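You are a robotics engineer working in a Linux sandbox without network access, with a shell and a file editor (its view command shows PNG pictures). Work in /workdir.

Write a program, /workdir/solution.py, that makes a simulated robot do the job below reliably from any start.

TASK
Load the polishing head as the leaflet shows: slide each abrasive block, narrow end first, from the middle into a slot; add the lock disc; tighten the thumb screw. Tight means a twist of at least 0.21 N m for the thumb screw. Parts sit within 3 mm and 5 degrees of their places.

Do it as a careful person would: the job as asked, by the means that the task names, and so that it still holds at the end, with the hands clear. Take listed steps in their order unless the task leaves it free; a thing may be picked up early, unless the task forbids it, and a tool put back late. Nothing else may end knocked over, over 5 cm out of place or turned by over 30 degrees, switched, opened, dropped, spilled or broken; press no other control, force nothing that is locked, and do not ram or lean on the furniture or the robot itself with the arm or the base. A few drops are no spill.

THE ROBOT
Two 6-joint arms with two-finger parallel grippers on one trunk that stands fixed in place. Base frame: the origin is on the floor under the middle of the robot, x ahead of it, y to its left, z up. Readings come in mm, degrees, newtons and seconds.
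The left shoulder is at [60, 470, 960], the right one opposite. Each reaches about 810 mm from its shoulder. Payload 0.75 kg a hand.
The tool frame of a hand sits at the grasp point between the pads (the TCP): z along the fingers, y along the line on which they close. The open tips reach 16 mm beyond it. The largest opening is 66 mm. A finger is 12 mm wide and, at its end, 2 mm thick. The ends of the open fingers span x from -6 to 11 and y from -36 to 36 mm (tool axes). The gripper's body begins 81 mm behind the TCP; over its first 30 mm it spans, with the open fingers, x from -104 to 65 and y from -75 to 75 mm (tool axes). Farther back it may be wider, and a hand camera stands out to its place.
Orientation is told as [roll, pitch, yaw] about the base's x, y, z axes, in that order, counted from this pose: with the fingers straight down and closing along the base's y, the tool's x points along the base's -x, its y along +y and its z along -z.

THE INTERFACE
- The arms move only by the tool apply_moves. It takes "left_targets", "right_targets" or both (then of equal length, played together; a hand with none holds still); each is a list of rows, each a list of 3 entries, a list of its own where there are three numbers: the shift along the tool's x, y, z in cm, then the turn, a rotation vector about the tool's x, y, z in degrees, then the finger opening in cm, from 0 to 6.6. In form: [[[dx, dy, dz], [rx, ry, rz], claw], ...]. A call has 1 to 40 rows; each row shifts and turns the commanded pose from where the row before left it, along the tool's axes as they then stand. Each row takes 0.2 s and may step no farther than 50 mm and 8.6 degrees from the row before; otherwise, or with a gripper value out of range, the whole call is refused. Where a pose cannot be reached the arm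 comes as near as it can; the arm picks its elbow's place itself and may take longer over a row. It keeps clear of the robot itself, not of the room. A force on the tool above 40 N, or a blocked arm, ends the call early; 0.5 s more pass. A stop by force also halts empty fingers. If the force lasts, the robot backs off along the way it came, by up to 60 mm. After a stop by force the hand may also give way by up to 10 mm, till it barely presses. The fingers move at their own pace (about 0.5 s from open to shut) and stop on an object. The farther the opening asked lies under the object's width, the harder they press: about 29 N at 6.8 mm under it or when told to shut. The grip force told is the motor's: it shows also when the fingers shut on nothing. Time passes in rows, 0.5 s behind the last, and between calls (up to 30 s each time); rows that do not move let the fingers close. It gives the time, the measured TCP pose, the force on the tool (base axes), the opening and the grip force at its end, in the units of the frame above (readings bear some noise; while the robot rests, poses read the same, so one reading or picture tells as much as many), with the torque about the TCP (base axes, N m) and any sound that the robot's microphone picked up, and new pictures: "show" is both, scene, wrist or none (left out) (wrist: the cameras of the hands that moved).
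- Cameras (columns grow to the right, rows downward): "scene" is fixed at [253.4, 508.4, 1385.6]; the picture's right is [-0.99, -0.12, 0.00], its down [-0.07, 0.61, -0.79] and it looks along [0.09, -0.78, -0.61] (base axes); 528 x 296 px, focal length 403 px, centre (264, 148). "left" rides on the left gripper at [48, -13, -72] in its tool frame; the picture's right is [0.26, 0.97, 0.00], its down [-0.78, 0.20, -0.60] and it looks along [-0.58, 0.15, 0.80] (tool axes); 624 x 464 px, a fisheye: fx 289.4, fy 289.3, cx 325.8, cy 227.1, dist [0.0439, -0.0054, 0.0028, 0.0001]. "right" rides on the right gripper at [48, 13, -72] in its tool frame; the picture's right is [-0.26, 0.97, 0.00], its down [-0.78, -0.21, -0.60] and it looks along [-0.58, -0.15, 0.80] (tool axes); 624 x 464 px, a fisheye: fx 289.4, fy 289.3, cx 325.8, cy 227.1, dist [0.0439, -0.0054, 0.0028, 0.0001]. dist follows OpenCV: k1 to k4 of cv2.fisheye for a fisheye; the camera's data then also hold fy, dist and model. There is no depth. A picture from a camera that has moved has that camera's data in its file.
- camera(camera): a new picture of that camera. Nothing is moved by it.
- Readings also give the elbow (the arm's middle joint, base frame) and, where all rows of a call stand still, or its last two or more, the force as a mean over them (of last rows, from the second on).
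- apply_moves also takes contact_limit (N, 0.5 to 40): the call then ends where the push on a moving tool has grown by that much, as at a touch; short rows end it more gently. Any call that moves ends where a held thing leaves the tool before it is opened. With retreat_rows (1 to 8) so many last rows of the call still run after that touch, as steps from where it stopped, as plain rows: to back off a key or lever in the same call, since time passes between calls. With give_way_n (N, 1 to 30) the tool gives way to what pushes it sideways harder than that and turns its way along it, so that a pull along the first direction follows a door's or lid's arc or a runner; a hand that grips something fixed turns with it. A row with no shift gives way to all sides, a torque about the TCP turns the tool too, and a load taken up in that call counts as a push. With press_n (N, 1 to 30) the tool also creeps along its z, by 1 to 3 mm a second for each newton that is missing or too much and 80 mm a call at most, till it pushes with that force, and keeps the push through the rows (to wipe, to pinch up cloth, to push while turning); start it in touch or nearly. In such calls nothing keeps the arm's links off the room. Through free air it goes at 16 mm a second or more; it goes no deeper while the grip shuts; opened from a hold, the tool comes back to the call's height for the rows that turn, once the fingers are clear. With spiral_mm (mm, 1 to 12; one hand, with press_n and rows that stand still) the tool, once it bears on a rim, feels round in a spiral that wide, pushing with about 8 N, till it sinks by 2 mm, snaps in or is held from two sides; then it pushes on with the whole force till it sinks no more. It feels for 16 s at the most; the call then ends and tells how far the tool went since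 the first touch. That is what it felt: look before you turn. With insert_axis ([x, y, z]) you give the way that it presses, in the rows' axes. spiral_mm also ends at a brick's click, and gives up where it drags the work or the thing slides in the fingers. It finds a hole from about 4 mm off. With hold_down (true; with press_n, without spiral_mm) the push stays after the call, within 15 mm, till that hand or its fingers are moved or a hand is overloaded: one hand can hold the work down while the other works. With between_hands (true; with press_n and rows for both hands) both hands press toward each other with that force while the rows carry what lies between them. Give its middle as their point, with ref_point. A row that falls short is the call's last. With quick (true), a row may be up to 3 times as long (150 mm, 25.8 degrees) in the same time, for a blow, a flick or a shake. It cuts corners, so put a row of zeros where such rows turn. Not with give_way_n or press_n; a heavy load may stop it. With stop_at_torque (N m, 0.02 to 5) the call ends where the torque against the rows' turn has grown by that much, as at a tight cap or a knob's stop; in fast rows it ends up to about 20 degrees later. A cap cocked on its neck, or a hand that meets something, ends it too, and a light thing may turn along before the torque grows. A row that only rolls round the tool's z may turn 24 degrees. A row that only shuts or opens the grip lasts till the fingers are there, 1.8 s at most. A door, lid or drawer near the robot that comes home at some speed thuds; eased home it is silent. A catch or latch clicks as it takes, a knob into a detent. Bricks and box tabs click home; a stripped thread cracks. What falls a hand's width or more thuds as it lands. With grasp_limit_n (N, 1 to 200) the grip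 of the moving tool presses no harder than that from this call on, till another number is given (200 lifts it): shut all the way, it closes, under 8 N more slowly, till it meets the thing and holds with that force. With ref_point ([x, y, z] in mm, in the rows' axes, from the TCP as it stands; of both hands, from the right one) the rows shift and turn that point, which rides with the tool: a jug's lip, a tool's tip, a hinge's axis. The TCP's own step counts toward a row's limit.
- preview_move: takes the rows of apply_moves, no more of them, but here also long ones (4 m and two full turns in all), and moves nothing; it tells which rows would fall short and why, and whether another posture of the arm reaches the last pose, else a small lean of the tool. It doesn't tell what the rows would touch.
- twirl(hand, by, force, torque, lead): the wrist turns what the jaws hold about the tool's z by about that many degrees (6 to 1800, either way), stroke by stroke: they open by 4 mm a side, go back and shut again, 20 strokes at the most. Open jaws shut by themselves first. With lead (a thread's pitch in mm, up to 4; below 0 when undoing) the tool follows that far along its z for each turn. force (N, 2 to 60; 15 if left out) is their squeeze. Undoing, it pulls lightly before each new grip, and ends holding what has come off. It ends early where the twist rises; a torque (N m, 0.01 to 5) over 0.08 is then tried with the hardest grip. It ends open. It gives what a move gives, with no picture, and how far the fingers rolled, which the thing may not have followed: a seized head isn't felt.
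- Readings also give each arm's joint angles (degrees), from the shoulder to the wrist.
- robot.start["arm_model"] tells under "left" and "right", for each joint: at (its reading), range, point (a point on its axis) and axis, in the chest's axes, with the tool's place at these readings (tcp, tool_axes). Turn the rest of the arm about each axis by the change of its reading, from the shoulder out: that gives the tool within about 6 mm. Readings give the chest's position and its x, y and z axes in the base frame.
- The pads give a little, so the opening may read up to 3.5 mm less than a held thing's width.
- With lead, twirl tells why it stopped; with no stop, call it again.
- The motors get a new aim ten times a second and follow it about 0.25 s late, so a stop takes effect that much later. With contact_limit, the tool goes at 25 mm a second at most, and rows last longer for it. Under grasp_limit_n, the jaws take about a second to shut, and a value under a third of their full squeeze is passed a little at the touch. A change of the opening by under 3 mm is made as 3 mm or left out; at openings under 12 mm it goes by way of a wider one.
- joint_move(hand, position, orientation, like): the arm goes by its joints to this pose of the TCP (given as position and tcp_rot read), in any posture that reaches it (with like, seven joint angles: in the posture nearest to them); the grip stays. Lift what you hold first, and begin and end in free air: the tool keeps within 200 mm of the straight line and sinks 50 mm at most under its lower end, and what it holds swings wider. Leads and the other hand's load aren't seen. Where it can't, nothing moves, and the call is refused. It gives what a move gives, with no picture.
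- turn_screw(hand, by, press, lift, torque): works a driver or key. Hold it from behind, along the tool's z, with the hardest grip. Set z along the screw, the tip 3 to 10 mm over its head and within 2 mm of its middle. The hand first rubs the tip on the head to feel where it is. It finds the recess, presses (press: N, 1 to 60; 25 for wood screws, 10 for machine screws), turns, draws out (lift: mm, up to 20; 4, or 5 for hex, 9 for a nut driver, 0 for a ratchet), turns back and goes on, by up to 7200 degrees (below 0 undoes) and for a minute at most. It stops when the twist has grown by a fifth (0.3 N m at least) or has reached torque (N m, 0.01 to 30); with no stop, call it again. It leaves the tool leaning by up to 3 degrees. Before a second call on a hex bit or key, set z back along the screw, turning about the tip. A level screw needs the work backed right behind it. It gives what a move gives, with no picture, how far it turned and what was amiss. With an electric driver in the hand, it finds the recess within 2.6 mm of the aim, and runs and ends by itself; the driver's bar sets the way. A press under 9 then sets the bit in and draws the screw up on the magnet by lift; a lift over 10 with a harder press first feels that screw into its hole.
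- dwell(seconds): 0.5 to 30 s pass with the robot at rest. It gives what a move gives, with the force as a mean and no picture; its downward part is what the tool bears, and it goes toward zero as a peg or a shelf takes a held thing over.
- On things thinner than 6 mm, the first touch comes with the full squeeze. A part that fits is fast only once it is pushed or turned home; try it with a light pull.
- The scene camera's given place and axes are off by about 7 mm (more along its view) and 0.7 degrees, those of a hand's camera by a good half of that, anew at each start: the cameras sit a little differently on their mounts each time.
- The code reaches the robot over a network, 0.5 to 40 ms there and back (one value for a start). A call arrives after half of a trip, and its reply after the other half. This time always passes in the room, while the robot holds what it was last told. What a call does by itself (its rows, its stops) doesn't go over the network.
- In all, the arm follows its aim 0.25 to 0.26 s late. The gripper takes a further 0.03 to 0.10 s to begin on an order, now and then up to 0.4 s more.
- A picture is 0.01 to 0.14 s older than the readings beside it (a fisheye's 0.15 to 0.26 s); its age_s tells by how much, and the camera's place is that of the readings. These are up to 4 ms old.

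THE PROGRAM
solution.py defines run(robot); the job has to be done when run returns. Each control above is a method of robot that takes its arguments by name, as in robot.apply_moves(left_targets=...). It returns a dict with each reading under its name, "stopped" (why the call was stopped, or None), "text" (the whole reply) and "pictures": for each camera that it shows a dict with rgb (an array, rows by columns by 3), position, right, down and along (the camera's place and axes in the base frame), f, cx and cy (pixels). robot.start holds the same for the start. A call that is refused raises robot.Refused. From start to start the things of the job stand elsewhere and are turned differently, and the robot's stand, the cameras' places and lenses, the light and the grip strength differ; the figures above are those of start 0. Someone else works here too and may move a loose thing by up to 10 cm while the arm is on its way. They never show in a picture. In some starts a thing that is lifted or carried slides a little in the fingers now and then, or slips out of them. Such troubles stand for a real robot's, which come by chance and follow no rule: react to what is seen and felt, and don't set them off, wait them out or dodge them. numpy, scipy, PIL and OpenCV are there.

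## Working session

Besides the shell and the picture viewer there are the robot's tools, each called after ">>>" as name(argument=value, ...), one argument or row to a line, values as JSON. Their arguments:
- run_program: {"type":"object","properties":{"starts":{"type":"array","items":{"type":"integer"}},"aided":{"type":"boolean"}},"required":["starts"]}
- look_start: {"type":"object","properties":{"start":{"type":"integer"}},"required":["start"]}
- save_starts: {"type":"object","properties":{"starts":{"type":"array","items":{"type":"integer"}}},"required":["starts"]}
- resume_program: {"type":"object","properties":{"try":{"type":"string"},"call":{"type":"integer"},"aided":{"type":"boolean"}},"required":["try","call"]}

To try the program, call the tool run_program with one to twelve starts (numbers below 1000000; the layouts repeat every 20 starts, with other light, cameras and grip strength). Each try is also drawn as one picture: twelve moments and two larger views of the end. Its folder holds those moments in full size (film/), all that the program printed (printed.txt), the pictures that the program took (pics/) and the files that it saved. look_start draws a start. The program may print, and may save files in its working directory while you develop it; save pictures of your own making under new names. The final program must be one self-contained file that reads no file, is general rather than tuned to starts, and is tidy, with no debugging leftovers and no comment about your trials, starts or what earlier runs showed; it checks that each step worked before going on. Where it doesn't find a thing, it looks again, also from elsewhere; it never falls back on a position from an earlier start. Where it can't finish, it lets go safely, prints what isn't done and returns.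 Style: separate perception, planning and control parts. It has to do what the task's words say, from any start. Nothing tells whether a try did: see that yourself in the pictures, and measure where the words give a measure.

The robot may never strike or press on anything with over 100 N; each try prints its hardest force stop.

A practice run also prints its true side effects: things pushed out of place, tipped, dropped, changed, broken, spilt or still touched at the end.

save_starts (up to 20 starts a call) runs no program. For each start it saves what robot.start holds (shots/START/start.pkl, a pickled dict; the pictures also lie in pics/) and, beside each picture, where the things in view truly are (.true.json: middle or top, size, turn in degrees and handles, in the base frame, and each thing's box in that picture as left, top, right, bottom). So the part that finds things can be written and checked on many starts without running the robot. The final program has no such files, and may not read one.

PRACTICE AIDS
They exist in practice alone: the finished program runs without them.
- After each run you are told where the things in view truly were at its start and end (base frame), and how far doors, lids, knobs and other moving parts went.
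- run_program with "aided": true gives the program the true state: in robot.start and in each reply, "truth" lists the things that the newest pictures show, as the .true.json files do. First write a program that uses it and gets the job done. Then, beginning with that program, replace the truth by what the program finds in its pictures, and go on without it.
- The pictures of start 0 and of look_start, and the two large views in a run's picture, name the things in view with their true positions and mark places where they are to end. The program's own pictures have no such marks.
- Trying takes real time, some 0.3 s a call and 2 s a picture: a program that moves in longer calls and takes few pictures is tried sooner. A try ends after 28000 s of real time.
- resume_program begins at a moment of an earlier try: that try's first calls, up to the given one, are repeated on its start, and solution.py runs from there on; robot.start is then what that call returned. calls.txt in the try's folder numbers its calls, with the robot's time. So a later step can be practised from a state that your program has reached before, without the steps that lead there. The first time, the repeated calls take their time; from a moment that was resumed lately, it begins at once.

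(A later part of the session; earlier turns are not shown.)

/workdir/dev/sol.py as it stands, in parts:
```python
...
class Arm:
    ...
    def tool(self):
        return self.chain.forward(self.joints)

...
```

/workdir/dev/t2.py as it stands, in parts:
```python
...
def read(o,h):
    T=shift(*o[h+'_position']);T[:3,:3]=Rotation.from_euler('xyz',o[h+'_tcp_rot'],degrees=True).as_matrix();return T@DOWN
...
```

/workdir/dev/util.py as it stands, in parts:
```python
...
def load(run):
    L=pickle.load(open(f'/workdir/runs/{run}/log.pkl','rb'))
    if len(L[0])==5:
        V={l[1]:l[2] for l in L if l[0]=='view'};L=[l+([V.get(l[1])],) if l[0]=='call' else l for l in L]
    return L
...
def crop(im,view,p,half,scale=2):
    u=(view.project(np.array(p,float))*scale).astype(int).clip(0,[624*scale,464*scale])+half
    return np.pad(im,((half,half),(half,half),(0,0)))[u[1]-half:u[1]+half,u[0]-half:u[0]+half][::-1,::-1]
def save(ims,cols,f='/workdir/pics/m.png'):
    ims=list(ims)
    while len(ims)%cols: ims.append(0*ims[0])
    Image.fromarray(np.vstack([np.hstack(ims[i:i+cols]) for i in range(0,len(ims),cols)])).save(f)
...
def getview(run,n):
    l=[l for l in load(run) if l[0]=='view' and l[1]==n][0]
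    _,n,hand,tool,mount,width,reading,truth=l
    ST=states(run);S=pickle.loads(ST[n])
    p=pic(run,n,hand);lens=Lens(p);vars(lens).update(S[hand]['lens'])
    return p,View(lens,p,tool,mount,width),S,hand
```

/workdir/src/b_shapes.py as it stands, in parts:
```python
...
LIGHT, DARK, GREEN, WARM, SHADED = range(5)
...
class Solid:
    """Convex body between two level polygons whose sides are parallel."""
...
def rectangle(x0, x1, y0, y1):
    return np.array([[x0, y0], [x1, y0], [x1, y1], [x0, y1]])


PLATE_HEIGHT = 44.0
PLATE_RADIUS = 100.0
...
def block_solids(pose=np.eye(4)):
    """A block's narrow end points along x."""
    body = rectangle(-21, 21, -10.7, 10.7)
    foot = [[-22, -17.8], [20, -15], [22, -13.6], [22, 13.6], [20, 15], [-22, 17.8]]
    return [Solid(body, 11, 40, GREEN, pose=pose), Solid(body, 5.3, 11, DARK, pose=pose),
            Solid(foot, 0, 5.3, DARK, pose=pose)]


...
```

```bash
cd /workdir && cat src/f_planning.py src/g_control.py
```

```text
# ======================================================================================
# Planning
# ======================================================================================

HOVER = 45.0        # height of the look before a grasp
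SLIDE_START = 19.0  # where a block is set down, from the middle of the head toward its slot


@dataclass(frozen=True, eq=False)
class Grasp:
    pose: np.ndarray    # the tool in the part's frame
    width: float
    cost: float

    @property
    def opening(self):
        return min(self.width + 16, FULL_OPENING)


def grasps(height, depth, faces):
    """Grasps about a point at a height, which the tips pass by depth. Faces are (spin, width, cost)."""
    return [Grasp(shift(z=height) @ turn("z", spin) @ turn("y", lean) @ DOWN @ shift(z=depth), width, cost)
            for spin, width, cost in faces for lean in (0, 8, -8, 16, -16, 24, -24, 32, -32, 40, -40)]


ROUND = [(spin, 32, 0) for spin in range(0, 360, 30)]
HOLDER_GRASPS = grasps(20, 7, [(spin, 50, 0) for spin in range(0, 360, 90)])
KNOB_GRASPS = grasps(HOLDER_HEIGHT + 10, 6, ROUND)
GRASPS = {BLOCKS: grasps(25, 10, [(0, 22, 0), (180, 22, 0), (90, 42, 25), (270, 42, 25)]),
          DISCS: grasps(14, 4, ROUND), FULL_HOLDERS: HOLDER_GRASPS, EMPTY_HOLDERS: HOLDER_GRASPS}

# The open hand astride a block, with one fingertip low on its wide end.
PUSHES = [Grasp(shift(-21, 0, 13) @ turn("x", side) @ turn("y", -back) @ shift(x=31) @ turn("z", spin) @ DOWN, 46,
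                20 * (back < 0))
          for spin in (90, 270) for side in range(-32, 33, 8) for back in range(-4, 40, 7)]


@lru_cache
def hand_points(opening):
    """Points on the fingers, the gripper's body and its camera, and the room that each needs."""
    fingers = finger_shape(opening)
    fingers = np.vstack([fingers.points, *(solid.corners for solid in fingers.solids)])
    body = carry(TCP_IN_TOOL, np.mgrid[-104:65:9j, -75:75:9j, -111:-81:2j].reshape(3, -1).T)
    camera = carry(TCP_IN_TOOL, [[48, -13, -72], [48, 13, -72]])
    room = np.r_[np.full(len(fingers), 1.0), np.full(len(body), 12.0), 24, 24]
    return np.vstack([fingers, body, camera]), room


def eased(rows):
    """Shares of a way that start and end gently, for a way of so many rows at full pace."""
    count = int(np.ceil(1.4 * rows)) + 1
    return 0.5 - 0.5 * np.cos(np.pi * np.arange(1, count + 1) / count)


def slot_angles(head):
    """The slots in the leaflet's order: right, left, then the other pairs of opposites."""
    first = 60 * round((-90 - yaw_of(head)) / 60)
    return [(first + angle) % 360 for angle in (0, 180, 60, 240, 120, 300)]


def viewpoint(arm, target, distance, side=0.0, lean=0.0, spin=0.0):
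    """A pose within reach from which the arm's camera has a target in open view, or None."""
    bearing = np.degrees(np.arctan2(*(target - arm.chain.shoulder)[1::-1]))
    for more in range(0, 45, 4):
        tool = (shift(*target) @ turn("z", bearing + side * (1 - more / 60)) @ turn("y", -lean - more) @ DOWN
                @ turn("z", spin) @ shift(0.27 * distance - 20, 0, -distance - more))
        if arm.slack(tool) > 0:
            return tool
    return None


def rest_pose(arm):
    x, y, z = arm.chain.shoulder
    return shift(x + 220, 0.85 * y, z + 20) @ DOWN


@dataclass
class Plan:
    """An arm takes a part; with a spot, it only sets it down there for the right arm."""
    arm: object
    part: Part
    grasp: Grasp
    spot: np.ndarray = None


class Planner:
    def __init__(self, scene):
        self.scene = scene

    def clearance(self, tool, opening, without=None, load=None):
        """Room left around the hand, and around the shape that it holds."""
        points, room = hand_points(round(opening))
        if load is not None:
            corners = carry(load.pose, load.shape.points[::4])
            points, room = np.vstack([points, corners]), np.r_[room, np.zeros(len(corners))]
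        points = carry(tool, points)
        gaps = points[:, 2] - self.scene.table
        for shape, pose in self.scene.bodies(without):
            near = points[:, 2] < pose[2, 3] + 75
            if apart(pose, tool) < 280 and near.any():
                gaps[near] = np.minimum(gaps[near], shape.distance(carry(inv(pose), points[near])))
        return (gaps - room).min()

    def cost(self, arm, grasp, pose, part, spare=0.0):
        """How awkward a grasp is with the part at a pose; infinite if it cannot be done."""
        tool = pose @ grasp.pose
        if tilt_of(tool @ DOWN) > 56 or min(arm.slack(tool), arm.slack(shift(z=HOVER) @ tool)) < spare:
            return np.inf
        room = min(self.clearance(shift(z=rise) @ tool, grasp.opening, part) for rise in (0, 25))
        if room < 0:
            return np.inf
        points = carry(tool, hand_points(round(grasp.opening))[0])
        behind_head = points[:, 0] - self.scene.head[0, 3] - 0.35 * (points[:, 2] - self.scene.table)
        overhang = max(0.0, behind_head.max() - PLATE_RADIUS - 30)
        return 0.5 * tilt_of(tool @ DOWN) + 5 * max(0.0, 4 - room) + overhang

    def suited(self, arm, choices, goals, part):
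        """The grasps that can hold a part at all goal poses, with their costs, best first."""
        costs = [(grasp.cost + max(self.cost(arm, grasp, goal, part, 0.5) for goal in goals), grasp)
                 for grasp in choices]
        return sorted((pair for pair in costs if pair[0] < np.inf), key=lambda pair: pair[0])

    def best(self, arm, suited, pose, part):
        """The cheapest of the suited grasps for taking a part at a pose."""
        best = (np.inf, None)
        for cost, grasp in suited:
            if cost < best[0]:
                best = min(best, (cost + self.cost(arm, grasp, pose, part, 0.5), grasp), key=lambda pair: pair[0])
        return best

    def free_spots(self, part, arms):
        """Free places on the table between those where parts have stood, the handiest first."""
        places = np.array(self.scene.places, np.float32)
        table = cv2.convexHull(places)
        (x0, y0), (x1, y1) = places.min(0), places.max(0)
        taken = [(self.scene.head, PLATE_RADIUS + 10)]
        taken += [(other.pose, other.kind.radius) for other in self.scene.parts if other is not part]
        spots = []
        for x, y in np.mgrid[x0:x1:12, y0:y1:12].reshape(2, -1).T:
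            spot = shift(x, y, self.scene.table)
            room = min(apart(spot, pose) - radius for pose, radius in taken) - part.kind.radius
            if room > 6 and cv2.pointPolygonTest(table, (x, y), True) > 0.6 * part.kind.radius - 25:
                reach = max(norm(arm.chain.shoulder[:2] - (x, y)) for arm in arms)
                spots.append((max(reach, 560) - 1.5 * min(room, 35), spot))
        return [spot for _, spot in sorted(spots, key=lambda pair: pair[0])]

    def relay(self, giver, taker, part, suited):
        """Cost and plan for setting a part down where the taker has a suited grasp on it."""
        picks = self.suited(giver, GRASPS[part.kind], [part.pose], part)[:12]
        best = (np.inf, None)
        spots = self.free_spots(part, (giver, taker))[:60:3] if picks else []
        for tried, spot in enumerate(spots):
            if best[1] and tried > 1:
                break
            for yaw in range(0, 360, 30):
                pose = spot @ turn("z", yaw_of(part.pose) + yaw)
                cost, grasp = self.best(giver, picks, pose, part)
                if cost < best[0]:
                    cost += self.best(taker, suited[:24], pose, part)[0] + 0.03 * abs(wrap(yaw))
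                    best = min(best, (cost, Plan(giver, part, grasp, pose)), key=lambda pair: pair[0])
        return best

    def fetch(self, left, right, parts, choices, goals):
        """The next move toward the right hand holding one of the parts, fit for the goals; or None."""
        options, plans = [], []
        for part in parts:
            suited = self.suited(right, choices, goals, part)
            cost, grasp = self.best(right, suited, part.pose, part)
            if suited:
                options.append((part, suited))
                plans.append((cost, Plan(right, part, grasp)))
        for part, suited in sorted(options, key=lambda option: option[0].pose[1, 3]):
            if min(cost for cost, _ in plans) > suited[0][0] + 30:
                for giver in (left, right):
                    cost, plan = self.relay(giver, right, part, suited)
                    plans.append((suited[0][0] + 20 + 0.2 * (cost - suited[0][0]), plan))
        cost, plan = min(plans, key=lambda pair: pair[0], default=(np.inf, None))
        return plan if cost < np.inf else None

    def route(self, arm, goal):
        """Joint paths to a goal: up, across as low as is safe, and down."""
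        start, chain = arm.tool, arm.chain
        for floor in self.scene.table + np.arange(30, 260, 15):
            a, b = (shift(z=max(0.0, floor - pose[2, 3])) @ pose for pose in (start, goal))
            first, last = chain.inverse(a), chain.inverse(b)
            across = []
            for share in eased(max(np.abs(last - first).max() / 7, norm(b[:3, 3] - a[:3, 3]) / 35)):
                tool = chain.forward(first + share * (last - first))
                across.append(shift(z=a[2, 3] + share * (b[2, 3] - a[2, 3]) - tool[2, 3]) @ tool)
            if all(self.clearance(tool, max(arm.opening, arm.width), load=arm.load) > 20 for tool in [a, *across]):
                break
        return [[chain.inverse(tool) for tool in leg] for leg in (straight(start, a), across, straight(b, goal)) if leg]


def straight(start, goal, pace=25.0):
    """Poses along a straight way; pace is the longest step."""
    whole = step_between(start, goal)
    rows = max(norm(whole[:3]) / pace, norm(whole[3:]) / 6)
    return [start @ nudge(share * whole) for share in eased(rows)] if rows > 1e-3 else []


# ======================================================================================
# Control
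# ======================================================================================

class Setback(Exception):
    """A step did not work out; it may work at another try."""


class Friction:
    """Kalman filter for how far the joints trail their command.

    A moving joint trails by the centre of its dead band plus or minus half its width. The
    filter also corrects the commanded pose, which is known only roughly after a stop.
    """

    SCATTER = np.array([0.08, 0.15, 0.25, 0.15, 0.25, 0.2])

    def __init__(self):
        self.centre = np.array([0, -0.5, 0.2, 0.2, -0.2, 0])
        self.half = np.array([0.25, 0.75, 0.3, 0.12, 0.1, 0.25])
        self.covariance = np.diag(np.r_[np.zeros(6), np.full(6, 0.3), 0.3 * self.half] ** 2)

    def lead(self, directions):
        return self.centre + directions * self.half

    def doubt_command(self, jacobian):
        self.covariance[:6], self.covariance[:, :6] = 0, 0
        self.covariance[:6, :6] = 0.5 ** 2 * jacobian @ jacobian.T

    def doubt_load(self):
        self.covariance[6:12, 6:12] += np.diag([0, 0.5, 0.3, 0.1, 0.1, 0]) ** 2

    def learn(self, jacobian, trail, directions, travel):
        """Take in the trail after a free move; returns the correction of the commanded pose."""
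        drift = np.r_[np.zeros(6), np.full(6, min(0.03 + 0.01 * travel, 0.25)), np.full(6, 0.005)]
        self.covariance += np.diag(drift ** 2)
        moved = directions != 0
        slopes = np.c_[-inv(jacobian), np.eye(6), np.diag(directions)][moved]
        gain = self.covariance @ slopes.T @ inv(slopes @ self.covariance @ slopes.T + np.diag(self.SCATTER[moved] ** 2))
        change = gain @ (trail - self.lead(directions))[moved]
        self.covariance -= gain @ slopes @ self.covariance
        self.centre = self.centre + change[6:12]
        self.half = np.clip(self.half + change[12:], 0.02, 1.5)
        return nudge(change[:6])


@dataclass
class Load:
    """What a hand holds: a shape, its pose in the tool frame, and its width between the pads."""
    shape: Shape
    pose: np.ndarray
    width: float


class Arm:
    """One arm with its camera. Poses and joint angles are true ones: readings plus offsets."""

    def __init__(self, robot, hand):
        self.robot, self.hand, self.chain = robot, hand, Chain(hand)
        self.load = None
        self.offsets = np.zeros(6)
        self.friction = Friction()
        self.picture = robot.start["pictures"][hand]
        self.lens = Lens(self.picture)
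        self.mount = None
        self.reply = robot.start
        self.opening = self.width
        self.restart_command()

    @property
    def reading(self):
        pose = shift(*self.reply[f"{self.hand}_position"])
        pose[:3, :3] = Rotation.from_euler("xyz", self.reply[f"{self.hand}_tcp_rot"], degrees=True).as_matrix()
        return self.chain.inverse(pose @ DOWN @ inv(TCP_IN_TOOL))

    @property
    def joints(self):
        return self.reading + self.offsets

    @property
    def tool(self):
        return self.chain.forward(self.joints)

    @property
    def width(self):
        return self.reply[f"{self.hand}_gripper_width"]

    def slack(self, tool):
        """Degrees left to the nearest joint limit at a pose; negative if out of reach."""
        joints = self.chain.inverse(tool) - self.offsets
        return min((joints - Chain.LOW).min(), (Chain.HIGH - joints).min())

    def restart_command(self):
        self.command = self.chain.forward(self.reading + self.friction.centre)
        self.friction.doubt_command(self.chain.jacobian(self.reading))

    def send(self, commands, pause, **options):
        """Run the commanded poses as rows, then stand still for pause rows."""
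        steps = []
        for goal in commands:
            at, to = self.command @ TCP_IN_TOOL, goal @ TCP_IN_TOOL
            whole = step_between(at, to)
            for parts in range(int(max(norm(whole[:3]) / 48, norm(whole[3:]) / 8.4)) + 1, 0, -1):
                steps.append(step_between(at, to) / parts)
                at = at @ nudge(steps[-1])
            self.command = goal
        rows = [[list(step[:3] / 10), list(step[3:]), self.opening / 10] for step in steps + [np.zeros(6)] * pause]
        for first in range(0, len(rows), 40):
            self.reply = self.robot.apply_moves(**{f"{self.hand}_targets": rows[first:first + 40]}, **options)
            if self.reply["stopped"]:
                self.restart_command()
                raise Setback(f"the {self.hand} arm was stopped: {self.reply['stopped']}")

    def follow(self, path, push=None, **options):
        """Run a path of joint angles, each joint led by its dead band.

        In touch with something, push is how far the command lies beyond the path.
        """
        start = self.joints
        at, directions, commands = start.copy(), np.zeros(6), []

        def command(joints):
            if push is not None:
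                joints = self.chain.inverse(shift(*push) @ self.chain.forward(joints))
            aim = joints - self.offsets + self.friction.lead(directions)
            return self.chain.forward(np.clip(aim, Chain.LOW - (2, 2, 7, 2, 4, 3), Chain.HIGH + 2))

        for joints in path:
            moving = np.abs(joints - at) > 0.025
            fresh = (moving & (directions == 0)).any()
            directions[moving] = np.sign(joints - at)[moving]
            if fresh:
                commands.append(command(at))
            at[moving] = joints[moving]
            commands.append(command(joints))
        self.send(commands, 1, **options)
        if push is None:
            crept = self.joints - start
            directions = np.where((directions == 0) & (np.abs(crept) > 0.1), np.sign(crept), directions)
            aim = self.chain.inverse(self.command)
            self.command = self.friction.learn(self.chain.jacobian(aim), aim - self.reading, directions,
                                               np.abs(crept).max()) @ self.command

    def line(self, goal, pace=25.0, push=None):
        self.follow([self.chain.inverse(tool) for tool in straight(self.tool, goal, pace)], push)

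    def settle(self, goal, within, weights=(1, 1, 0.6, 1, 1, 1)):
        """Close in on a goal by the readings. Every joint that moves adds scatter, so few do."""
        for _ in range(8):
            joints, tool = self.joints, self.tool
            miss = step_between(tool, goal) * weights
            if norm(miss) < within:
                break
            slopes = np.array([step_between(tool, self.chain.forward(joints + 0.1 * axis)) * weights / 0.1
                               for axis in np.eye(6)]).T
            steps = [np.linalg.lstsq(slopes * used, miss, rcond=None)[0] * used for used in product((0, 1), repeat=6)]
            step = min(steps[1:], key=lambda step: norm(slopes @ step - miss) ** 2
                       + 0.06 ** 2 * norm(slopes[:, step != 0]) ** 2 + 0.05 * norm(step) ** 2)
            self.follow([joints + 0.6 * step, joints + step])

    def relax(self):
        """Take the load off the motors where the arm stands."""
        self.follow([self.joints], push=np.zeros(3))

    def grip(self, opening, **options):
        self.opening = float(np.clip(opening, 0, FULL_OPENING))
        self.send([], 2, **options)

    def snap(self):
        self.send([], 1, show="wrist")
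        self.picture = self.reply["pictures"][self.hand]
        return self.picture

    @property
    def held(self):
        """The load as a body in the base frame, in a list."""
        return [(self.load.shape, self.tool @ self.load.pose)] if self.load else []

    def view(self):
        return View(self.lens, self.picture, self.tool, self.mount, self.width)

    def look(self):
        self.snap()
        return self.view()
```

```bash
cd /workdir && cat src/h_job.py; for f in dev/dbg.py dev/tr1.py dev/build.sh dev/resume.sh dev/util.py dev/trace.py dev/t19.py; do echo "#### $f"; cat $f; done
```

```text
# ======================================================================================
# The job
# ======================================================================================

def note(*words):
    pass


class Job:
    def __init__(self, robot):
        self.left, self.right = Arm(robot, "left"), Arm(robot, "right")
        self.scene = self.planner = None
        self.working = None

    # ---- moving and looking ----

    def use(self, arm):
        """Move the other arm out of the way."""
        other = self.left if arm is self.right else self.right
        if self.working is not arm:
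            self.go(other, rest_pose(other))
            self.working = arm
            arm.send([], 1)

    def go(self, arm, goal):
        if self.planner:
            for leg in self.planner.route(arm, goal):
                arm.follow(leg)
        else:
            arm.line(goal, 35.0)

    def look_around(self, arm):
        view = arm.look()
        self.scene.see_parts(view, arm.held)
        return view

    def first_sight(self):
        """Look down from above the workspace until the head is seen."""
        arm = self.right
        self.use(arm)
        x, y, z = arm.chain.shoulder
        for ahead, across in ((340, 320), (420, 320), (300, 440), (420, 180), (260, 260)):
            self.go(arm, shift(x + ahead, y + across, z + 10) @ DOWN)
            pictures = [arm.picture, arm.snap()]
            arm.mount = find_mount(arm.lens, arm.hand, pictures, arm.width)
            fit = find_head(arm.view(), np.arange(z - 290, z - 100, 15))
            if fit:
                return fit.pose
        raise Setback("the polishing head was not found")

    def get_bearings(self):
        """Look at the head from several sides with each arm, and calibrate the arms by it."""
        head = self.first_sight()
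        self.scene = Scene(shift(*head[:3, 3]) @ turn("z", yaw_of(head)))
        self.planner = Planner(self.scene)
        arms, sightings = {arm.hand: arm for arm in (self.right, self.left)}, []
        for hand, arm in arms.items():
            self.use(arm)
            pictures = [arm.picture]
            for stance in ((190, 35, 25, 0), (140, 0, 20, 70), (190, -35, 25, 0), (150, 0, 10, -70), (115, 0, 0, 0),
                           (230, 0, 30, 0), (170, 20, 10, 30), (170, -20, 10, -30)):
                tool = viewpoint(arm, head[:3, 3], *stance)
                if tool is None or sum(sighting[0] == hand for sighting in sightings) == 5:
                    continue
                self.go(arm, tool)
                pictures.append(arm.snap())
                if arm.mount is None:
                    arm.mount = find_mount(arm.lens, hand, pictures, arm.width)
                view = arm.view()
                fit = find_head(view, head[2, 3] + np.array([-15, 0, 15]))
                if fit:
                    sightings.append((hand, arm.reading, inv(view.camera) @ fit.pose))
            if sum(sighting[0] == hand for sighting in sightings) < 3:
                raise Setback(f"the {hand} camera did not see the head well enough")
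        offsets, mounts, head = calibrate({hand: arm.chain for hand, arm in arms.items()},
                                          {hand: arm.mount for hand, arm in arms.items()}, sightings)
        for hand, arm in arms.items():
            arm.offsets, arm.mount = offsets[hand], mounts[hand]
        self.scene = Scene(head)
        self.planner = Planner(self.scene)
        note("calibrated", offsets, head[:3, 3], yaw_of(head))

    def survey(self, done):
        """Look round the head, in widening rounds, until done() says that enough has been seen."""
        rounds = [(200, bearing, 0) for bearing in (105, 150, 195, 240, 280)] + [(0, 0, 0)]
        rounds += [(270, bearing, spin) for spin in (40, -40) for bearing in (280, 245, 210, 175, 140, 105, 80)]
        for radius, bearing, spin in rounds:
            if done():
                return True
            target = self.scene.head[:3, 3] + carry(turn("z", bearing), [radius, 0, -PLATE_HEIGHT])
            arm = self.left if target[1] > 0 else self.right
            tool = viewpoint(arm, target, 210, spin=spin)
            if tool is not None:
                self.use(arm)
                self.go(arm, tool)
                self.look_around(arm)
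        return done()

    def check_load(self, arm, view):
        """Measure anew how the hand holds its load."""
        if abs(arm.width - arm.load.width) > 6:
            raise Setback("the part has left the fingers")
        fit = find_held(view, arm.load.shape, arm.load.pose, self.scene.bodies())
        note("  held", step_between(arm.load.pose, inv(view.tool) @ fit.pose), round(fit.score, 2), fit.count, arm.width)
        if fit.score > 0.35:
            arm.load.pose = inv(view.tool) @ fit.pose
        return fit

    # ---- handling ----

    def take(self, plan):
        """Look closely, and shut the fingers on the part. False if the scene is not as planned."""
        arm, part, grasp = plan.arm, plan.part, plan.grasp
        note("take", arm.hand, part.kind.name, part.pose[:3, 3], round(yaw_of(part.pose)), "lead", round(part.lead, 2),
             "spin", round(yaw_of(grasp.pose @ DOWN)), "lean", round(tilt_of(grasp.pose @ DOWN)), plan.spot is not None and plan.spot[:2, 3])
        self.use(arm)
        self.go(arm, shift(z=HOVER) @ part.pose @ grasp.pose)
        arm.grip(grasp.opening)
        for rise, within in ((HOVER, 15), (0, 5)):
            expected = part.pose
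            view = self.look_around(arm) if rise else arm.look()
            seen = part in self.scene.parts and fit_part(view, part.kind, part.pose, self.scene.bodies(part))
            if seen:
                self.scene.merge(part, seen)
            moved = step_between(expected, part.pose)
            note("  seen", bool(seen), moved, round(part.lead, 2))
            if not seen or norm(moved) > within or self.planner.cost(arm, grasp, part.pose, part, -1) == np.inf:
                if not rise:
                    arm.line(shift(z=HOVER) @ arm.tool)
                return False
            arm.line(part.pose @ grasp.pose, 15.0)
            arm.settle(part.pose @ grasp.pose, 1.5 if rise else 0.9)
        arm.grip(0)
        held = inv(arm.tool) @ part.pose
        note("  shut", arm.width, step_between(inv(grasp.pose), held))
        if abs(arm.width - grasp.width) > 5:
            raise Setback(f"the fingers did not shut on the {part.kind.name}")
        self.scene.parts.remove(part)
        arm.friction.doubt_load()
        arm.load = Load(part.kind.shape, shift(y=-carry(held, grasp.pose[:3, 3])[1]) @ held, arm.width)
        return True

    def release(self, arm):
        arm.relax()
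        width, arm.load = arm.width, None
        arm.grip(width + 14)
        arm.friction.doubt_load()

    def set_down(self, arm, part, spot):
        """Stand the held part on the table, and see that it is there."""
        self.go(arm, shift(z=15) @ spot @ inv(arm.load.pose))
        self.check_load(arm, self.look_around(arm))
        goal = spot @ inv(arm.load.pose)
        arm.line(goal, 6.0, push=(0, 0, -4))
        note("  down", step_between(goal, arm.tool))
        self.release(arm)
        part.pose = spot
        self.scene.parts.append(part)
        arm.line(shift(z=HOVER) @ arm.tool, 15.0)
        self.look_around(arm)

    def fetch(self, kind, choices, goals):
        """Get a part of a kind into the right hand, held so that it can reach the goals on the head."""
        for _ in range(8):
            if not self.survey(lambda: self.scene.of_kind(kind)):
                raise Setback(f"no {kind.name} was found")
            plan = self.planner.fetch(self.left, self.right, self.scene.of_kind(kind), choices,
                                      [self.scene.head @ goal for goal in goals])
            if plan is None:
                raise Setback(f"no {kind.name} is within reach")
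            if self.take(plan):
                if plan.spot is None:
                    return plan
                self.set_down(plan.arm, plan.part, plan.spot)
        raise Setback(f"no {kind.name} could be taken")

    def measure(self, arm):
        """Look at the head and the arm's load; returns the load's pose in the head's frame."""
        view = self.look_at_head(arm)
        self.check_load(arm, view)
        return inv(self.scene.head) @ arm.tool @ arm.load.pose

    def look_at_head(self, arm):
        view = arm.look()
        if not self.scene.see_head(view, arm.held):
            raise Setback("the head is not in sight")
        return view

    def tool_for(self, arm, place):
        """The tool's pose that puts the arm's load at a place in the head's frame."""
        tool = self.scene.head @ place @ inv(arm.load.pose)
        if arm.slack(tool) < -1.5:
            raise Setback("the part lies in the fingers so that its place is out of reach")
        return tool

    def align(self, arm, place, within):
        """Bring the load to a place in the head's frame, by sight."""
        for _ in range(5):
            goal = self.tool_for(arm, place)
            arm.line(goal, 8.0)
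            arm.settle(goal, 0.7 * min(within[:2]))
            miss = step_between(place, self.measure(arm))
            note("  aligned", miss)
            if (np.abs(miss) < within).all():
                return
        raise Setback("the part could not be lined up")

    def locate(self, part, view):
        """Where a part stands on the head, in the head's frame."""
        seen = fit_part(view, part.kind, part.pose, self.scene.bodies(part))
        if seen is None:
            raise Setback(f"the {part.kind.name} is not where it should be")
        self.scene.merge(part, seen)
        return inv(self.scene.head) @ part.pose

    # ---- the steps ----

    def place_block(self, angle):
        """Stand a block in the middle of the head, with its narrow end toward a slot."""
        arm, place = self.right, in_slot(angle, SLIDE_START)
        block = self.fetch(BLOCKS, GRASPS[BLOCKS], [place]).part
        self.go(arm, self.tool_for(arm, shift(z=16) @ place))
        note("  above", step_between(place, self.measure(arm)))
        self.align(arm, shift(z=4) @ place, (2, 1.5, 3, 2, 2, 3))
        arm.line(self.tool_for(arm, shift(z=-1.5) @ place), 3.0, push=(0, 0, 0))
        note("  down", step_between(place, inv(self.scene.head) @ arm.tool @ arm.load.pose))
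        self.release(arm)
        block.pose, block.lead = self.scene.head @ place, 1.0
        self.scene.parts.append(block)
        arm.line(shift(z=HOVER) @ arm.tool, 15.0)
        return block

    def slide_home(self, block, angle):
        """Push a block that stands before or in its slot up to the stop."""
        arm = self.right
        radius = apart(block.pose, self.scene.head)
        pushes = self.planner.suited(arm, PUSHES, [self.scene.head @ in_slot(angle, r)
                                                   for r in (radius - 5, SEAT_RADIUS + 3)], block)
        if not pushes:
            raise Setback("the slot is out of reach")
        push = pushes[0][1]
        note("  push", pushes[0][0], step_between(np.eye(4), push.pose @ DOWN))

        def tool_at(radius, height=0.0):
            return self.scene.head @ in_slot(angle, radius, height) @ push.pose

        self.go(arm, tool_at(radius - 5, 35))
        arm.grip(push.opening)
        for beyond in (3, 6, 9, None):
            miss = step_between(in_slot(angle, SEAT_RADIUS), self.locate(block, self.look_at_head(arm)))
            note("  block", miss)
            if miss[0] > -1:
                break
            if beyond is None or abs(miss[1]) > 4 or abs(miss[5]) > 10:
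                raise Setback("the block did not slide home")
            arm.line(tool_at(SEAT_RADIUS + miss[0] - 5, 2), 12.0)
            arm.settle(tool_at(SEAT_RADIUS + miss[0] - 5, 2), 1.5)
            arm.line(tool_at(SEAT_RADIUS + beyond, -1), 5.0, push=(0, 0, 0))
            note("  pushed", step_between(in_slot(angle, SEAT_RADIUS), inv(self.scene.head) @ arm.tool @ inv(push.pose)), arm.reply["right_force"])
            block.pose = self.scene.head @ in_slot(angle, SEAT_RADIUS - 1)
            arm.line(tool_at(SEAT_RADIUS - 6), 5.0)
            arm.line(tool_at(SEAT_RADIUS - 6, 35), 12.0)
        self.scene.parts.remove(block)
        self.scene.filled += (angle,)

    def load_block(self, angle):
        self.slide_home(self.place_block(angle), angle)

    def add_disc(self):
        arm = self.right
        self.fetch(DISCS, GRASPS[DISCS], [np.eye(4)])


def run(robot):
    job = Job(robot)
    job.get_bearings()
    job.survey(lambda: len(job.scene.parts) >= 8)
    for angle in slot_angles(job.scene.head):
        job.load_block(angle)
#### dev/dbg.py

# ---- development only ----
import pickle, time
np.set_printoptions(suppress=True, linewidth=200, precision=2)
LOG = []; JOB = []; STATES = {}; PENDING = [None]
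SHAPES = dict(BLOCK=BLOCK, DISC=DISC, FULL_HOLDER=FULL_HOLDER, EMPTY_HOLDER=EMPTY_HOLDER, SCREW=SCREW)
KINDS = {k.name: k for k in globals().copy().values() if isinstance(k, Kind)}
def sname(shape): return [k for k, v in SHAPES.items() if v is shape][0]
def dump(job):
    if job.scene is None: return None
    S = job.scene
    d = dict(filled=S.filled, working=job.working and job.working.hand, head=S.head, table=S.table, mounted=[(sname(a), b) for a, b in S.mounted],
             parts=[(p.kind.name, p.pose, p.lead) for p in S.parts], kinds=[k.name for k in S.kinds], places=list(S.places))
    for a in (job.left, job.right):
        d[a.hand] = dict(offsets=a.offsets, mount=a.mount, opening=a.opening, friction=dict(vars(a.friction)), lens=dict(vars(a.lens)), command=a.command,
                         load=a.load and (sname(a.load.shape), a.load.pose, a.load.width))
    return pickle.dumps(d)
def restore(robot, blob):
    d = pickle.loads(blob)
    pics = robot.start.setdefault('pictures', {})
    for h in ('left', 'right'):
        if not pics.get(h): pics[h] = dict(f=289.4, fy=289.3, cx=325.8, cy=227.1, dist=[0, 0, 0, 0], rgb=np.ones((464, 624, 3), 'uint8'))
    job = Job(robot); S = job.scene = Scene(d['head']); job.planner = Planner(S)
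    S.table = d['table']; S.mounted = [(SHAPES[a], b) for a, b in d['mounted']]; S.parts = [Part(KINDS[a], b, c) for a, b, c in d['parts']]
    S.filled = d.get('filled', ())
    if 'filled' not in d: S.filled = tuple(round(yaw_of(b)) % 360 for a, b in S.mounted); S.mounted = []
    S.kinds = [KINDS[k] for k in d['kinds']]; S.places = d['places']
    for a in (job.left, job.right):
        e = d[a.hand]; a.offsets, a.mount, a.opening, a.command = e['offsets'], e['mount'], e['opening'], e['command']
        vars(a.friction).update(e['friction']); vars(a.lens).update(e['lens'])
        a.load = e['load'] and Load(SHAPES[e['load'][0]], *e['load'][1:])
        if d['working'] == a.hand: job.working = a
    return job
_init = Job.__init__
def _spy_init(self, robot):
    _init(self, robot); JOB[:] = [self]
Job.__init__ = _spy_init
class Spy:
    def __init__(s, robot):
        s._r = robot; s.n = 0; s.start = robot.start; s.Refused = robot.Refused; s.truth = robot.start.get('truth'); s.last = robot.start
    def __getattr__(s, name):
        f = getattr(s._r, name)
        def call(**kw):
            o = f(**kw); s.n += 1; s.last = o
            if o.get('truth'): s.truth = o['truth']
            if o.get('stopped'): print(f'  #{s.n} STOP', o['stopped'])
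            for line in o['text'].splitlines():
                if line.startswith(('sound', 'heard', 'note')) or 'thud' in line or 'click' in line or 'crack' in line or 'short' in line: print(f'  #{s.n} TEXT', line[:200])
            LOG.append(('call', s.n, name, {k: v for k, v in kw.items() if 'targets' not in k}, {k: v for k, v in o.items() if k not in ('pictures', 'truth')}, list(o.get('pictures') or ())))
            if JOB: STATES[s.n - 1] = PENDING[0]
            return o
        def outer(**kw):
            if JOB: PENDING[0] = dump(JOB[0])
            return call(**kw)
        return outer
_view = Arm.view
def _spy_view(self):
    v = _view(self); v.n = self.robot.n
    LOG.append(('view', self.robot.n, self.hand, v.tool, self.mount, self.width, self.reading, self.robot.truth))
    return v
Arm.view = _spy_view
_follow = Arm.follow
def _spy_follow(self, path, push=None, **kw):
    a = self.tool
    try: return _follow(self, path, push, **kw)
    finally:
        if len(path): LOG.append(('move', self.robot.n, self.hand, a, self.chain.forward(path[-1]), self.tool, push, dict(vars(self.friction))))
Arm.follow = _spy_follow
_see = Scene.see_head
def _spy_see(self, view, held=()):
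    a = self.head; r = _see(self, view, held); LOG.append(('head', view.n, a, self.head, [f for f in FITS if f[2] > 20][-1:])); return r
FITS = []
_fit = View.fit
def _spy_fit(self, shape, *a, **k):
    f = _fit(self, shape, *a, **k); FITS[:] = [(round(f.score, 2), f.count, len(shape.solids))]; return f
View.fit = _spy_fit
Scene.see_head = _spy_see
_learn = Friction.learn
def _spy_learn(self, jacobian, trail, directions, travel):
    c = _learn(self, jacobian, trail, directions, travel)
    LOG.append(('learn', JOB[0].right.robot.n, 'right' if self is JOB[0].right.friction else 'left', jacobian, trail, directions, travel, c)); return c
Friction.learn = _spy_learn
_run = run
def run(robot):
    import traceback
    spy = Spy(robot); t = time.process_time()
    try: globals().get('trial', _run)(spy)
    except Exception: print(traceback.format_exc()[-1200:])
    print('calls', spy.n, 'robot time', spy.last['time_s'], 'cpu', round(time.process_time() - t))
    STATES[spy.n] = dump(JOB[0]); pickle.dump(LOG, open('log.pkl', 'wb')); pickle.dump(STATES, open('states.pkl', 'wb'))
def note(*w):
    print(JOB[0].right.robot.n, ' '.join(str(x) for x in w)); LOG.append(('note', ' '.join(str(x) for x in w)))
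#### dev/tr1.py
def bearing(arm, pose): return np.degrees(np.arctan2(*(pose[:3, 3] - arm.chain.shoulder)[1::-1]))
def trial(robot):
    self = restore(robot, STATE); arm = self.right
    disc = self.scene.of_kind(DISCS)[0]
    place = turn("z", yaw_of(disc.pose) - bearing(arm, disc.pose) + bearing(arm, self.scene.head) - yaw_of(self.scene.head))
    self.fetch(DISCS, GRASPS[DISCS], [place])
    self.go(arm, self.tool_for(arm, shift(z=60) @ place))
    note("  above", step_between(place, self.measure(arm)))
    for height, within in ((46, 1.2), (25, 1.2), (9, 0.8), (2.5, 0.7)):
        self.align(arm, shift(z=height) @ place, (within, within, 2, 1.5, 1.5, 180))
    arm.line(self.tool_for(arm, shift(z=-2) @ place), 3.0, push=(0, 0, 0))
    note("  down", step_between(place, self.measure(arm)))
    self.release(arm)
    disc.pose = self.scene.head @ place
    self.scene.parts.append(disc)
    note("disc", step_between(place, self.locate(disc, self.look_at_head(arm))))
    arm.line(shift(z=HOVER) @ arm.tool, 15.0)
    note("disc", step_between(place, self.locate(disc, self.look_at_head(arm))))
#### dev/build.sh
#!/bin/bash
# usage: build.sh [extra files appended for development]
cd /workdir; cat src/[a-z]_*.py > dev/sol.py; cat dev/sol.py "$@" > solution.py
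#### dev/resume.sh
#!/bin/bash
# usage: resume.sh RUN CALL trialfile
cd /workdir; python - "$1" "$2" > dev/state.py <<'P'
import pickle,sys
print('STATE =',repr(pickle.load(open(f'/workdir/runs/{sys.argv[1]}/states.pkl','rb'))[int(sys.argv[2])]))
P
dev/build.sh dev/dbg.py dev/state.py "$3"
#### dev/util.py
from sol import *
import pickle,json,time
from PIL import Image
np.set_printoptions(suppress=True,linewidth=200,precision=2)
import glob,functools,os
@functools.cache
def load(run):
    L=pickle.load(open(f'/workdir/runs/{run}/log.pkl','rb'))
    if len(L[0])==5:
        V={l[1]:l[2] for l in L if l[0]=='view'};L=[l+([V.get(l[1])],) if l[0]=='call' else l for l in L]
    return L
@functools.cache
def files(run,hand):
    fs=sorted(glob.glob(f'/workdir/runs/{run}/pics/*_{hand}.png'),key=lambda f:int(os.path.basename(f).split('_')[0]))
    ns=[0]+[l[1] for l in load(run) if l[0]=='call' and hand in l[5]]
    assert len(fs)>=len(ns),(len(fs),len(ns))
    return dict(zip(ns,fs[:1]+fs[len(fs)-len(ns)+1:]))
def pic(run,n,hand):
    F=files(run,hand);f=F[max(k for k in F if k<=n)]
    d=dict(f=289.4,fy=289.3,cx=325.8,cy=227.1,dist=[0.0439,-0.0054,0.0028,0.0001]);d['rgb']=np.array(Image.open(f).convert('RGB'));return d
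def overlay(rgb,view,bodies,scale=2,others=(),gamma=.7):
    im=cv2.resize((255*(rgb/255.)**gamma).astype('uint8'),None,fx=scale,fy=scale,interpolation=cv2.INTER_CUBIC)
    for k,(shape,pose) in enumerate(bodies):
        i,_=view.outline(shape,pose,list(others)+[b for j,b in enumerate(bodies) if j!=k])
        for u in view.project(carry(pose,shape.points[i])): cv2.circle(im,tuple(np.round((u+.5)*scale*16-8).astype(int)),12,(255,0,0),-1,cv2.LINE_AA,4)
    return im
def crop(im,view,p,half,scale=2):
    u=(view.project(np.array(p,float))*scale).astype(int).clip(0,[624*scale,464*scale])+half
    return np.pad(im,((half,half),(half,half),(0,0)))[u[1]-half:u[1]+half,u[0]-half:u[0]+half][::-1,::-1]
def save(ims,cols,f='/workdir/pics/m.png'):
    ims=list(ims)
    while len(ims)%cols: ims.append(0*ims[0])
    Image.fromarray(np.vstack([np.hstack(ims[i:i+cols]) for i in range(0,len(ims),cols)])).save(f)
def states(run): return pickle.load(open(f'/workdir/runs/{run}/states.pkl','rb'))
def getview(run,n):
    l=[l for l in load(run) if l[0]=='view' and l[1]==n][0]
    _,n,hand,tool,mount,width,reading,truth=l
    ST=states(run);S=pickle.loads(ST[n])
    p=pic(run,n,hand);lens=Lens(p);vars(lens).update(S[hand]['lens'])
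    return p,View(lens,p,tool,mount,width),S,hand
#### dev/trace.py
from util import *
import sys
run=sys.argv[1];a=int(sys.argv[2]) if len(sys.argv)>2 else 0;b=int(sys.argv[3]) if len(sys.argv)>3 else 9999
n=0;C={}
for l in load(run):
    if l[0]=='call': n=l[1];C=l
    if not a<=n<=b: continue
    if l[0]=='note': print(n,l[1])
    if l[0]=='call' and l[2]!='apply_moves': print(n,l[2],l[3],l[4]['text'][:300])
    if l[0]=='move':
        _,_,hand,s,g,t,push,fr=l
        print(n,'      move',hand[0],g[:3,3]-s[:3,3],'miss',t[:3,3]-g[:3,3],g[:3,:3]@step_between(g,t)[3:],'F',C[4][hand+'_force'],'' if push is None else 'push')
    if l[0]=='head': print(n,'      head',l[3][:3,3],l[2][:3,:3]@step_between(l[2],l[3])[:3],l[2][:3,:3]@step_between(l[2],l[3])[3:],l[4:])
#### dev/t19.py
from util import *
V=[]
for run in ('011_start8','016_start8'):
  L=load(run);ST=states(run)
  for l in L:
    if l[0]=='head':
        n=l[1];p,v,S,hand=getview(run,n)
        if run[:3]=='011': slots=[np.degrees(np.arctan2(m[1,3],m[0,3])) for _,m in S['mounted']]
        else: slots=S['filled']
        H=l[3];B=[(H@in_slot(a,67),'seat') for a in slots]+[(pp,'part') for k,pp,_ in S['parts'] if k.startswith('ab')]
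        O=[(HEAD,H)]
        ld=S[hand]['load']
        if ld and ld[0]=='BLOCK': B.append((v.tool@ld[1],'held'))
        if ld and ld[0]=='DISC': O.append((DISC,v.tool@ld[1]))
        for i,(P,tag) in enumerate(B):
            d=norm(P[:3,3]-v.camera[:3,3])
            if d<150:
                oth=O+[(BLOCK,Q) for j,(Q,_) in enumerate(B) if j!=i and apart(P,Q)<120]
                f=v.fit(BLOCK,P,(2,2,1.5,.4,.4,2),oth,(6,4,3,2))
                if f.count>80 and f.score>.25: V.append([v,f.pose,oth,tag,H,p])
print(len(V),[sum(x[3]==t for x in V) for t in ('seat','part','held')])
V=V[::2]
def octa(a,b,c): return [[a,b-c],[a-c,b],[c-a,b],[-a,b-c],[-a,c-b],[c-a,-b],[a-c,-b],[a,c-b]]
def model(x):
    a,b,c,zt,zb,ft,fl,w0,w1,nc,nw,na=x
    foot=[[-fl,-w0],[fl-nc,-w1],[fl,-w1+.7*nc],[fl,w1-.7*nc],[fl-nc,w1],[-fl,w0]]
    return Shape([Solid(octa(a,b,c),zb,zt-c,GREEN),Solid(octa(a,b,c),zt-c,zt,GREEN,octa(a-c,b-c,.414*c)),Solid(rectangle(-na,na,-nw,nw),ft,zb,DARK),Solid(foot,0,ft,DARK)],1.5)
def score(x,show=False):
    M=model(x);t=[];D={}
    for e in V:
        v,P,oth,tag,H,p=e
        f=v.fit(M,P,(2,2,2,.3,.3,1),oth,(4,2.5,2)[:3 if show else 2]);t.append(f.score)
        if show: e[1]=f.pose;D.setdefault(tag,[]).append([f.score,norm((inv(H)@f.pose)[:2,3]),(inv(H)@f.pose)[2,3]])
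    for k in D: print(k,np.mean(D[k],0),np.std(D[k],0))
    return np.mean(t)
x=np.array([21,11,1,40,11,5.3,22,17.8,15,2,10.7,21.]);score(x,True);best=score(x);print(best)
for st in (.5,.25):
  for i in (0,1,2,3,4,5,7,8,9,10,11):
    for sg in (1,-1):
        ok=False
        while True:
            y=x.copy();y[i]+=sg*st
            if y[2]<.2 or y[9]<.2: break
            s=score(y)
            if s>best+5e-4: best,x,ok=s,y,True
            else: break
        if ok: break
    print(i,x,best,flush=True)
  score(x,True);best=score(x)
```

View /workdir/start0/pics/000_scene.png

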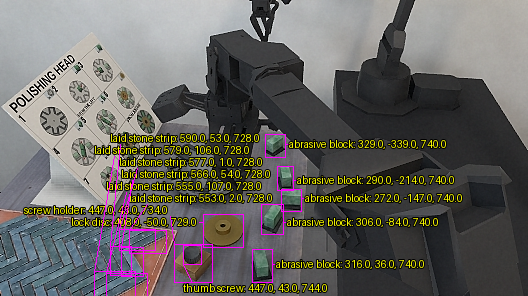

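```bash
cd /workdir && ls runs runs/016_start8 && cat runs/016_start8/printed.txt | tail -40; cat shots/8/pics/*scene.true.json | python -c "
import json,sys
d=json.load(sys.stdin)
for t in (d if isinstance(d,list) else d.get('things',d)): print(t)"
```

```text
runs:
002_start1
003_start8
004_start11
005_start9
006_start9
007_start8
008_start9
009_start8
010_start8
011_start8
012_start8
013_start8
014_start8
015_start8
016_start8

runs/016_start8:
calls.txt
film
film.png
log.pkl
pics
printed.txt
solution.py
states.pkl
0 take right lock disc [415.77  54.92 714.5 ] 0 lead 0.0 spin 30 lean 16 False
5   seen True [-8.47 -2.44  4.62  0.19 -0.2   0.  ] 0.0
7   seen True [-0.47 -0.19 -0.24  0.01  0.03 -0.  ] 0.0
16   shut 31.7 [0.68 1.48 0.57 0.49 0.22 0.1 ]
20   held [-0.86 -0.12 -3.29 -0.23 -0.13 -0.04] 0.61 362 31.7
20   above [-1.31  0.45 61.57 -0.16 -0.5  -0.08]
25   held [-0.04 -0.03  0.15 -0.02 -0.04 -0.1 ] 0.64 354 31.7
25   aligned [ 0.01 -0.54  0.67 -0.32 -0.08 -0.27]
29   held [-0.03 -0.01  0.05  0.11  0.08 -0.13] 0.61 353 31.7
29   aligned [-0.05 -0.07  0.18 -0.03  0.12 -0.39]
Traceback (most recent call last):
  File "solution.py", line 1429, in run
    try: globals().get('trial', _run)(spy)
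         ~~~~~~~~~~~~~~~~~~~~~~~~~~~~^^^^^
  File "solution.py", line 1445, in trial
    self.align(arm, shift(z=height) @ place, (within, within, 2, 1.5, 1.5, 180))
    ~~~~~~~~~~^^^^^^^^^^^^^^^^^^^^^^^^^^^^^^^^^^^^^^^^^^^^^^^^^^^^^^^^^^^^^^^^^^
  File "solution.py", line 1265, in align
    miss = step_between(place, self.measure(arm))
                               ~~~~~~~~~~~~^^^^^
  File "solution.py", line 1242, in measure
    view = self.look_at_head(arm)
  File "solution.py", line 1249, in look_at_head
    raise Setback("the head is not in sight")
<run_path>.Setback: the head is not in sight

calls 39 robot time 575.9 cpu 3
{'name': 'abrasive block', 'centre': [317.0, 148.0, 740.0], 'size': [44.0, 36.0, 40.0], 'yaw': -74.0, 'tilt': 0, 'foot_top_z': [720.0, 760.0], 'box': [197, 139, 213, 152]}
{'name': 'abrasive block', 'centre': [288.0, 64.0, 740.0], 'size': [44.0, 36.0, 40.0], 'yaw': 50.0, 'tilt': 0, 'foot_top_z': [720.0, 760.0], 'box': [219, 152, 235, 171]}
{'name': 'abrasive block', 'centre': [299.0, -23.0, 740.0], 'size': [44.0, 36.0, 40.0], 'yaw': 96.0, 'tilt': 0, 'foot_top_z': [720.0, 760.0], 'box': [245, 160, 261, 175]}
{'name': 'abrasive block', 'centre': [296.0, -140.0, 740.0], 'size': [44.0, 36.0, 40.0], 'yaw': 14.0, 'tilt': 0, 'foot_top_z': [720.0, 760.0], 'box': [282, 171, 293, 188]}
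{'name': 'abrasive block', 'centre': [317.0, -274.0, 740.0], 'size': [44.0, 36.0, 40.0], 'yaw': -173.0, 'tilt': 0, 'foot_top_z': [720.0, 760.0], 'box': [325, 178, 337, 196]}
{'name': 'abrasive block', 'centre': [389.0, -294.0, 740.0], 'size': [44.0, 36.0, 40.0], 'yaw': 36.0, 'tilt': 0, 'foot_top_z': [720.0, 760.0], 'box': [335, 159, 350, 178]}
{'name': 'lock disc', 'centre': [404.0, 53.0, 729.0], 'size': [85.0, 85.0, 19.0], 'yaw': -91.0, 'tilt': 0, 'foot_top_z': [720.0, 739.0], 'box': [229, 120, 255, 144]}
{'name': 'thumb screw', 'centre': [449.0, 155.0, 744.0], 'size': [32.0, 32.0, 42.0], 'yaw': -92.0, 'tilt': 0, 'foot_top_z': [723.0, 765.0], 'box': [213, 105, 220, 112]}
{'name': 'screw holder', 'centre': [449.0, 155.0, 734.0], 'size': [50.0, 50.0, 28.0], 'yaw': -89.0, 'tilt': 0, 'foot_top_z': [720.0, 748.0], 'box': [208, 105, 224, 120]}
{'name': 'polishing head', 'centre': [475.0, -110.0, 746.0], 'size': [200.0, 200.0, 53.0], 'yaw': -90.0, 'tilt': 0, 'foot_top_z': [720.0, 773.0], 'box': [266, 97, 327, 154]}
{'name': 'laid stone strip', 'centre': [553.0, 102.0, 728.0], 'size': [72.0, 14.0, 8.0], 'yaw': 44.0, 'tilt': 0, 'foot_top_z': [724.0, 732.0], 'box': [238, 81, 250, 100]}
{'name': 'laid stone strip', 'centre': [566.0, 154.0, 728.0], 'size': [72.0, 14.0, 8.0], 'yaw': -46.0, 'tilt': 0, 'foot_top_z': [724.0, 732.0], 'box': [226, 77, 241, 86]}
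{'name': 'laid stone strip', 'centre': [577.0, 101.0, 728.0], 'size': [72.0, 14.0, 8.0], 'yaw': 44.0, 'tilt': 0, 'foot_top_z': [724.0, 732.0], 'box': [241, 76, 252, 94]}
{'name': 'laid stone strip', 'centre': [555.0, 207.0, 728.0], 'size': [72.0, 14.0, 8.0], 'yaw': 44.0, 'tilt': 0, 'foot_top_z': [724.0, 732.0]}
{'name': 'laid stone strip', 'centre': [590.0, 153.0, 728.0], 'size': [72.0, 14.0, 8.0], 'yaw': -46.0, 'tilt': 0, 'foot_top_z': [724.0, 732.0], 'box': [224, 72, 244, 82]}
{'name': 'laid stone strip', 'centre': [601.0, 101.0, 728.0], 'size': [72.0, 14.0, 8.0], 'yaw': 44.0, 'tilt': 0, 'foot_top_z': [724.0, 732.0], 'box': [243, 70, 255, 88]}
```

```bash
cd /workdir && python - <<'E'
import re
p='src/b_shapes.py';s=open(p).read()
s=s.replace('''PLATE_HEIGHT = 44.0''','''def octagon(x, y, corner):
    quarter = np.array([[x, y - corner], [x - corner, y]])
    return np.vstack([quarter, quarter[::-1] * [-1, 1], -quarter, quarter[::-1] * [1, -1]])


PLATE_HEIGHT = 44.0''')
s=s.replace('''    body = rectangle(-21, 21, -10.7, 10.7)
''','''    body = octagon(21, 11, 1)
''')
s=s.replace('''    return [Solid(body, 11, 40, GREEN, pose=pose), Solid(body, 5.3, 11, DARK, pose=pose),
            Solid(foot, 0, 5.3, DARK, pose=pose)]''','''    return [Solid(body, 11, 38.7, GREEN, pose=pose), Solid(body, 38.7, 39.7, GREEN, octagon(20, 10, 0.414), pose),
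            Solid(rectangle(-21.5, 21.5, -10.7, 10.7), 5.6, 11, DARK, pose=pose), Solid(foot, 0, 5.6, DARK, pose=pose)]''')
open(p,'w').write(s)
E
dev/build.sh; cd dev; cat > t20.py <<'E'
from util import *
ims=[]
for run,n in (('016_start8',5),('016_start8',7),('016_start8',20),('016_start8',29),('016_start8',39)):
    p,v,S,hand=getview(run,n)
    ld=S[hand]['load']
    P=v.tool@ld[1] if ld else [pp for k,pp,_ in S['parts'] if 'disc' in k][0]
    im=cv2.resize((255*(p['rgb']/255.)**.7).astype('uint8'),None,fx=2,fy=2,interpolation=cv2.INTER_CUBIC)
    ims.append(crop(im,v,P[:3,3],300))
save(ims,3)
E
python t20.py
```

```text
(no output)
```

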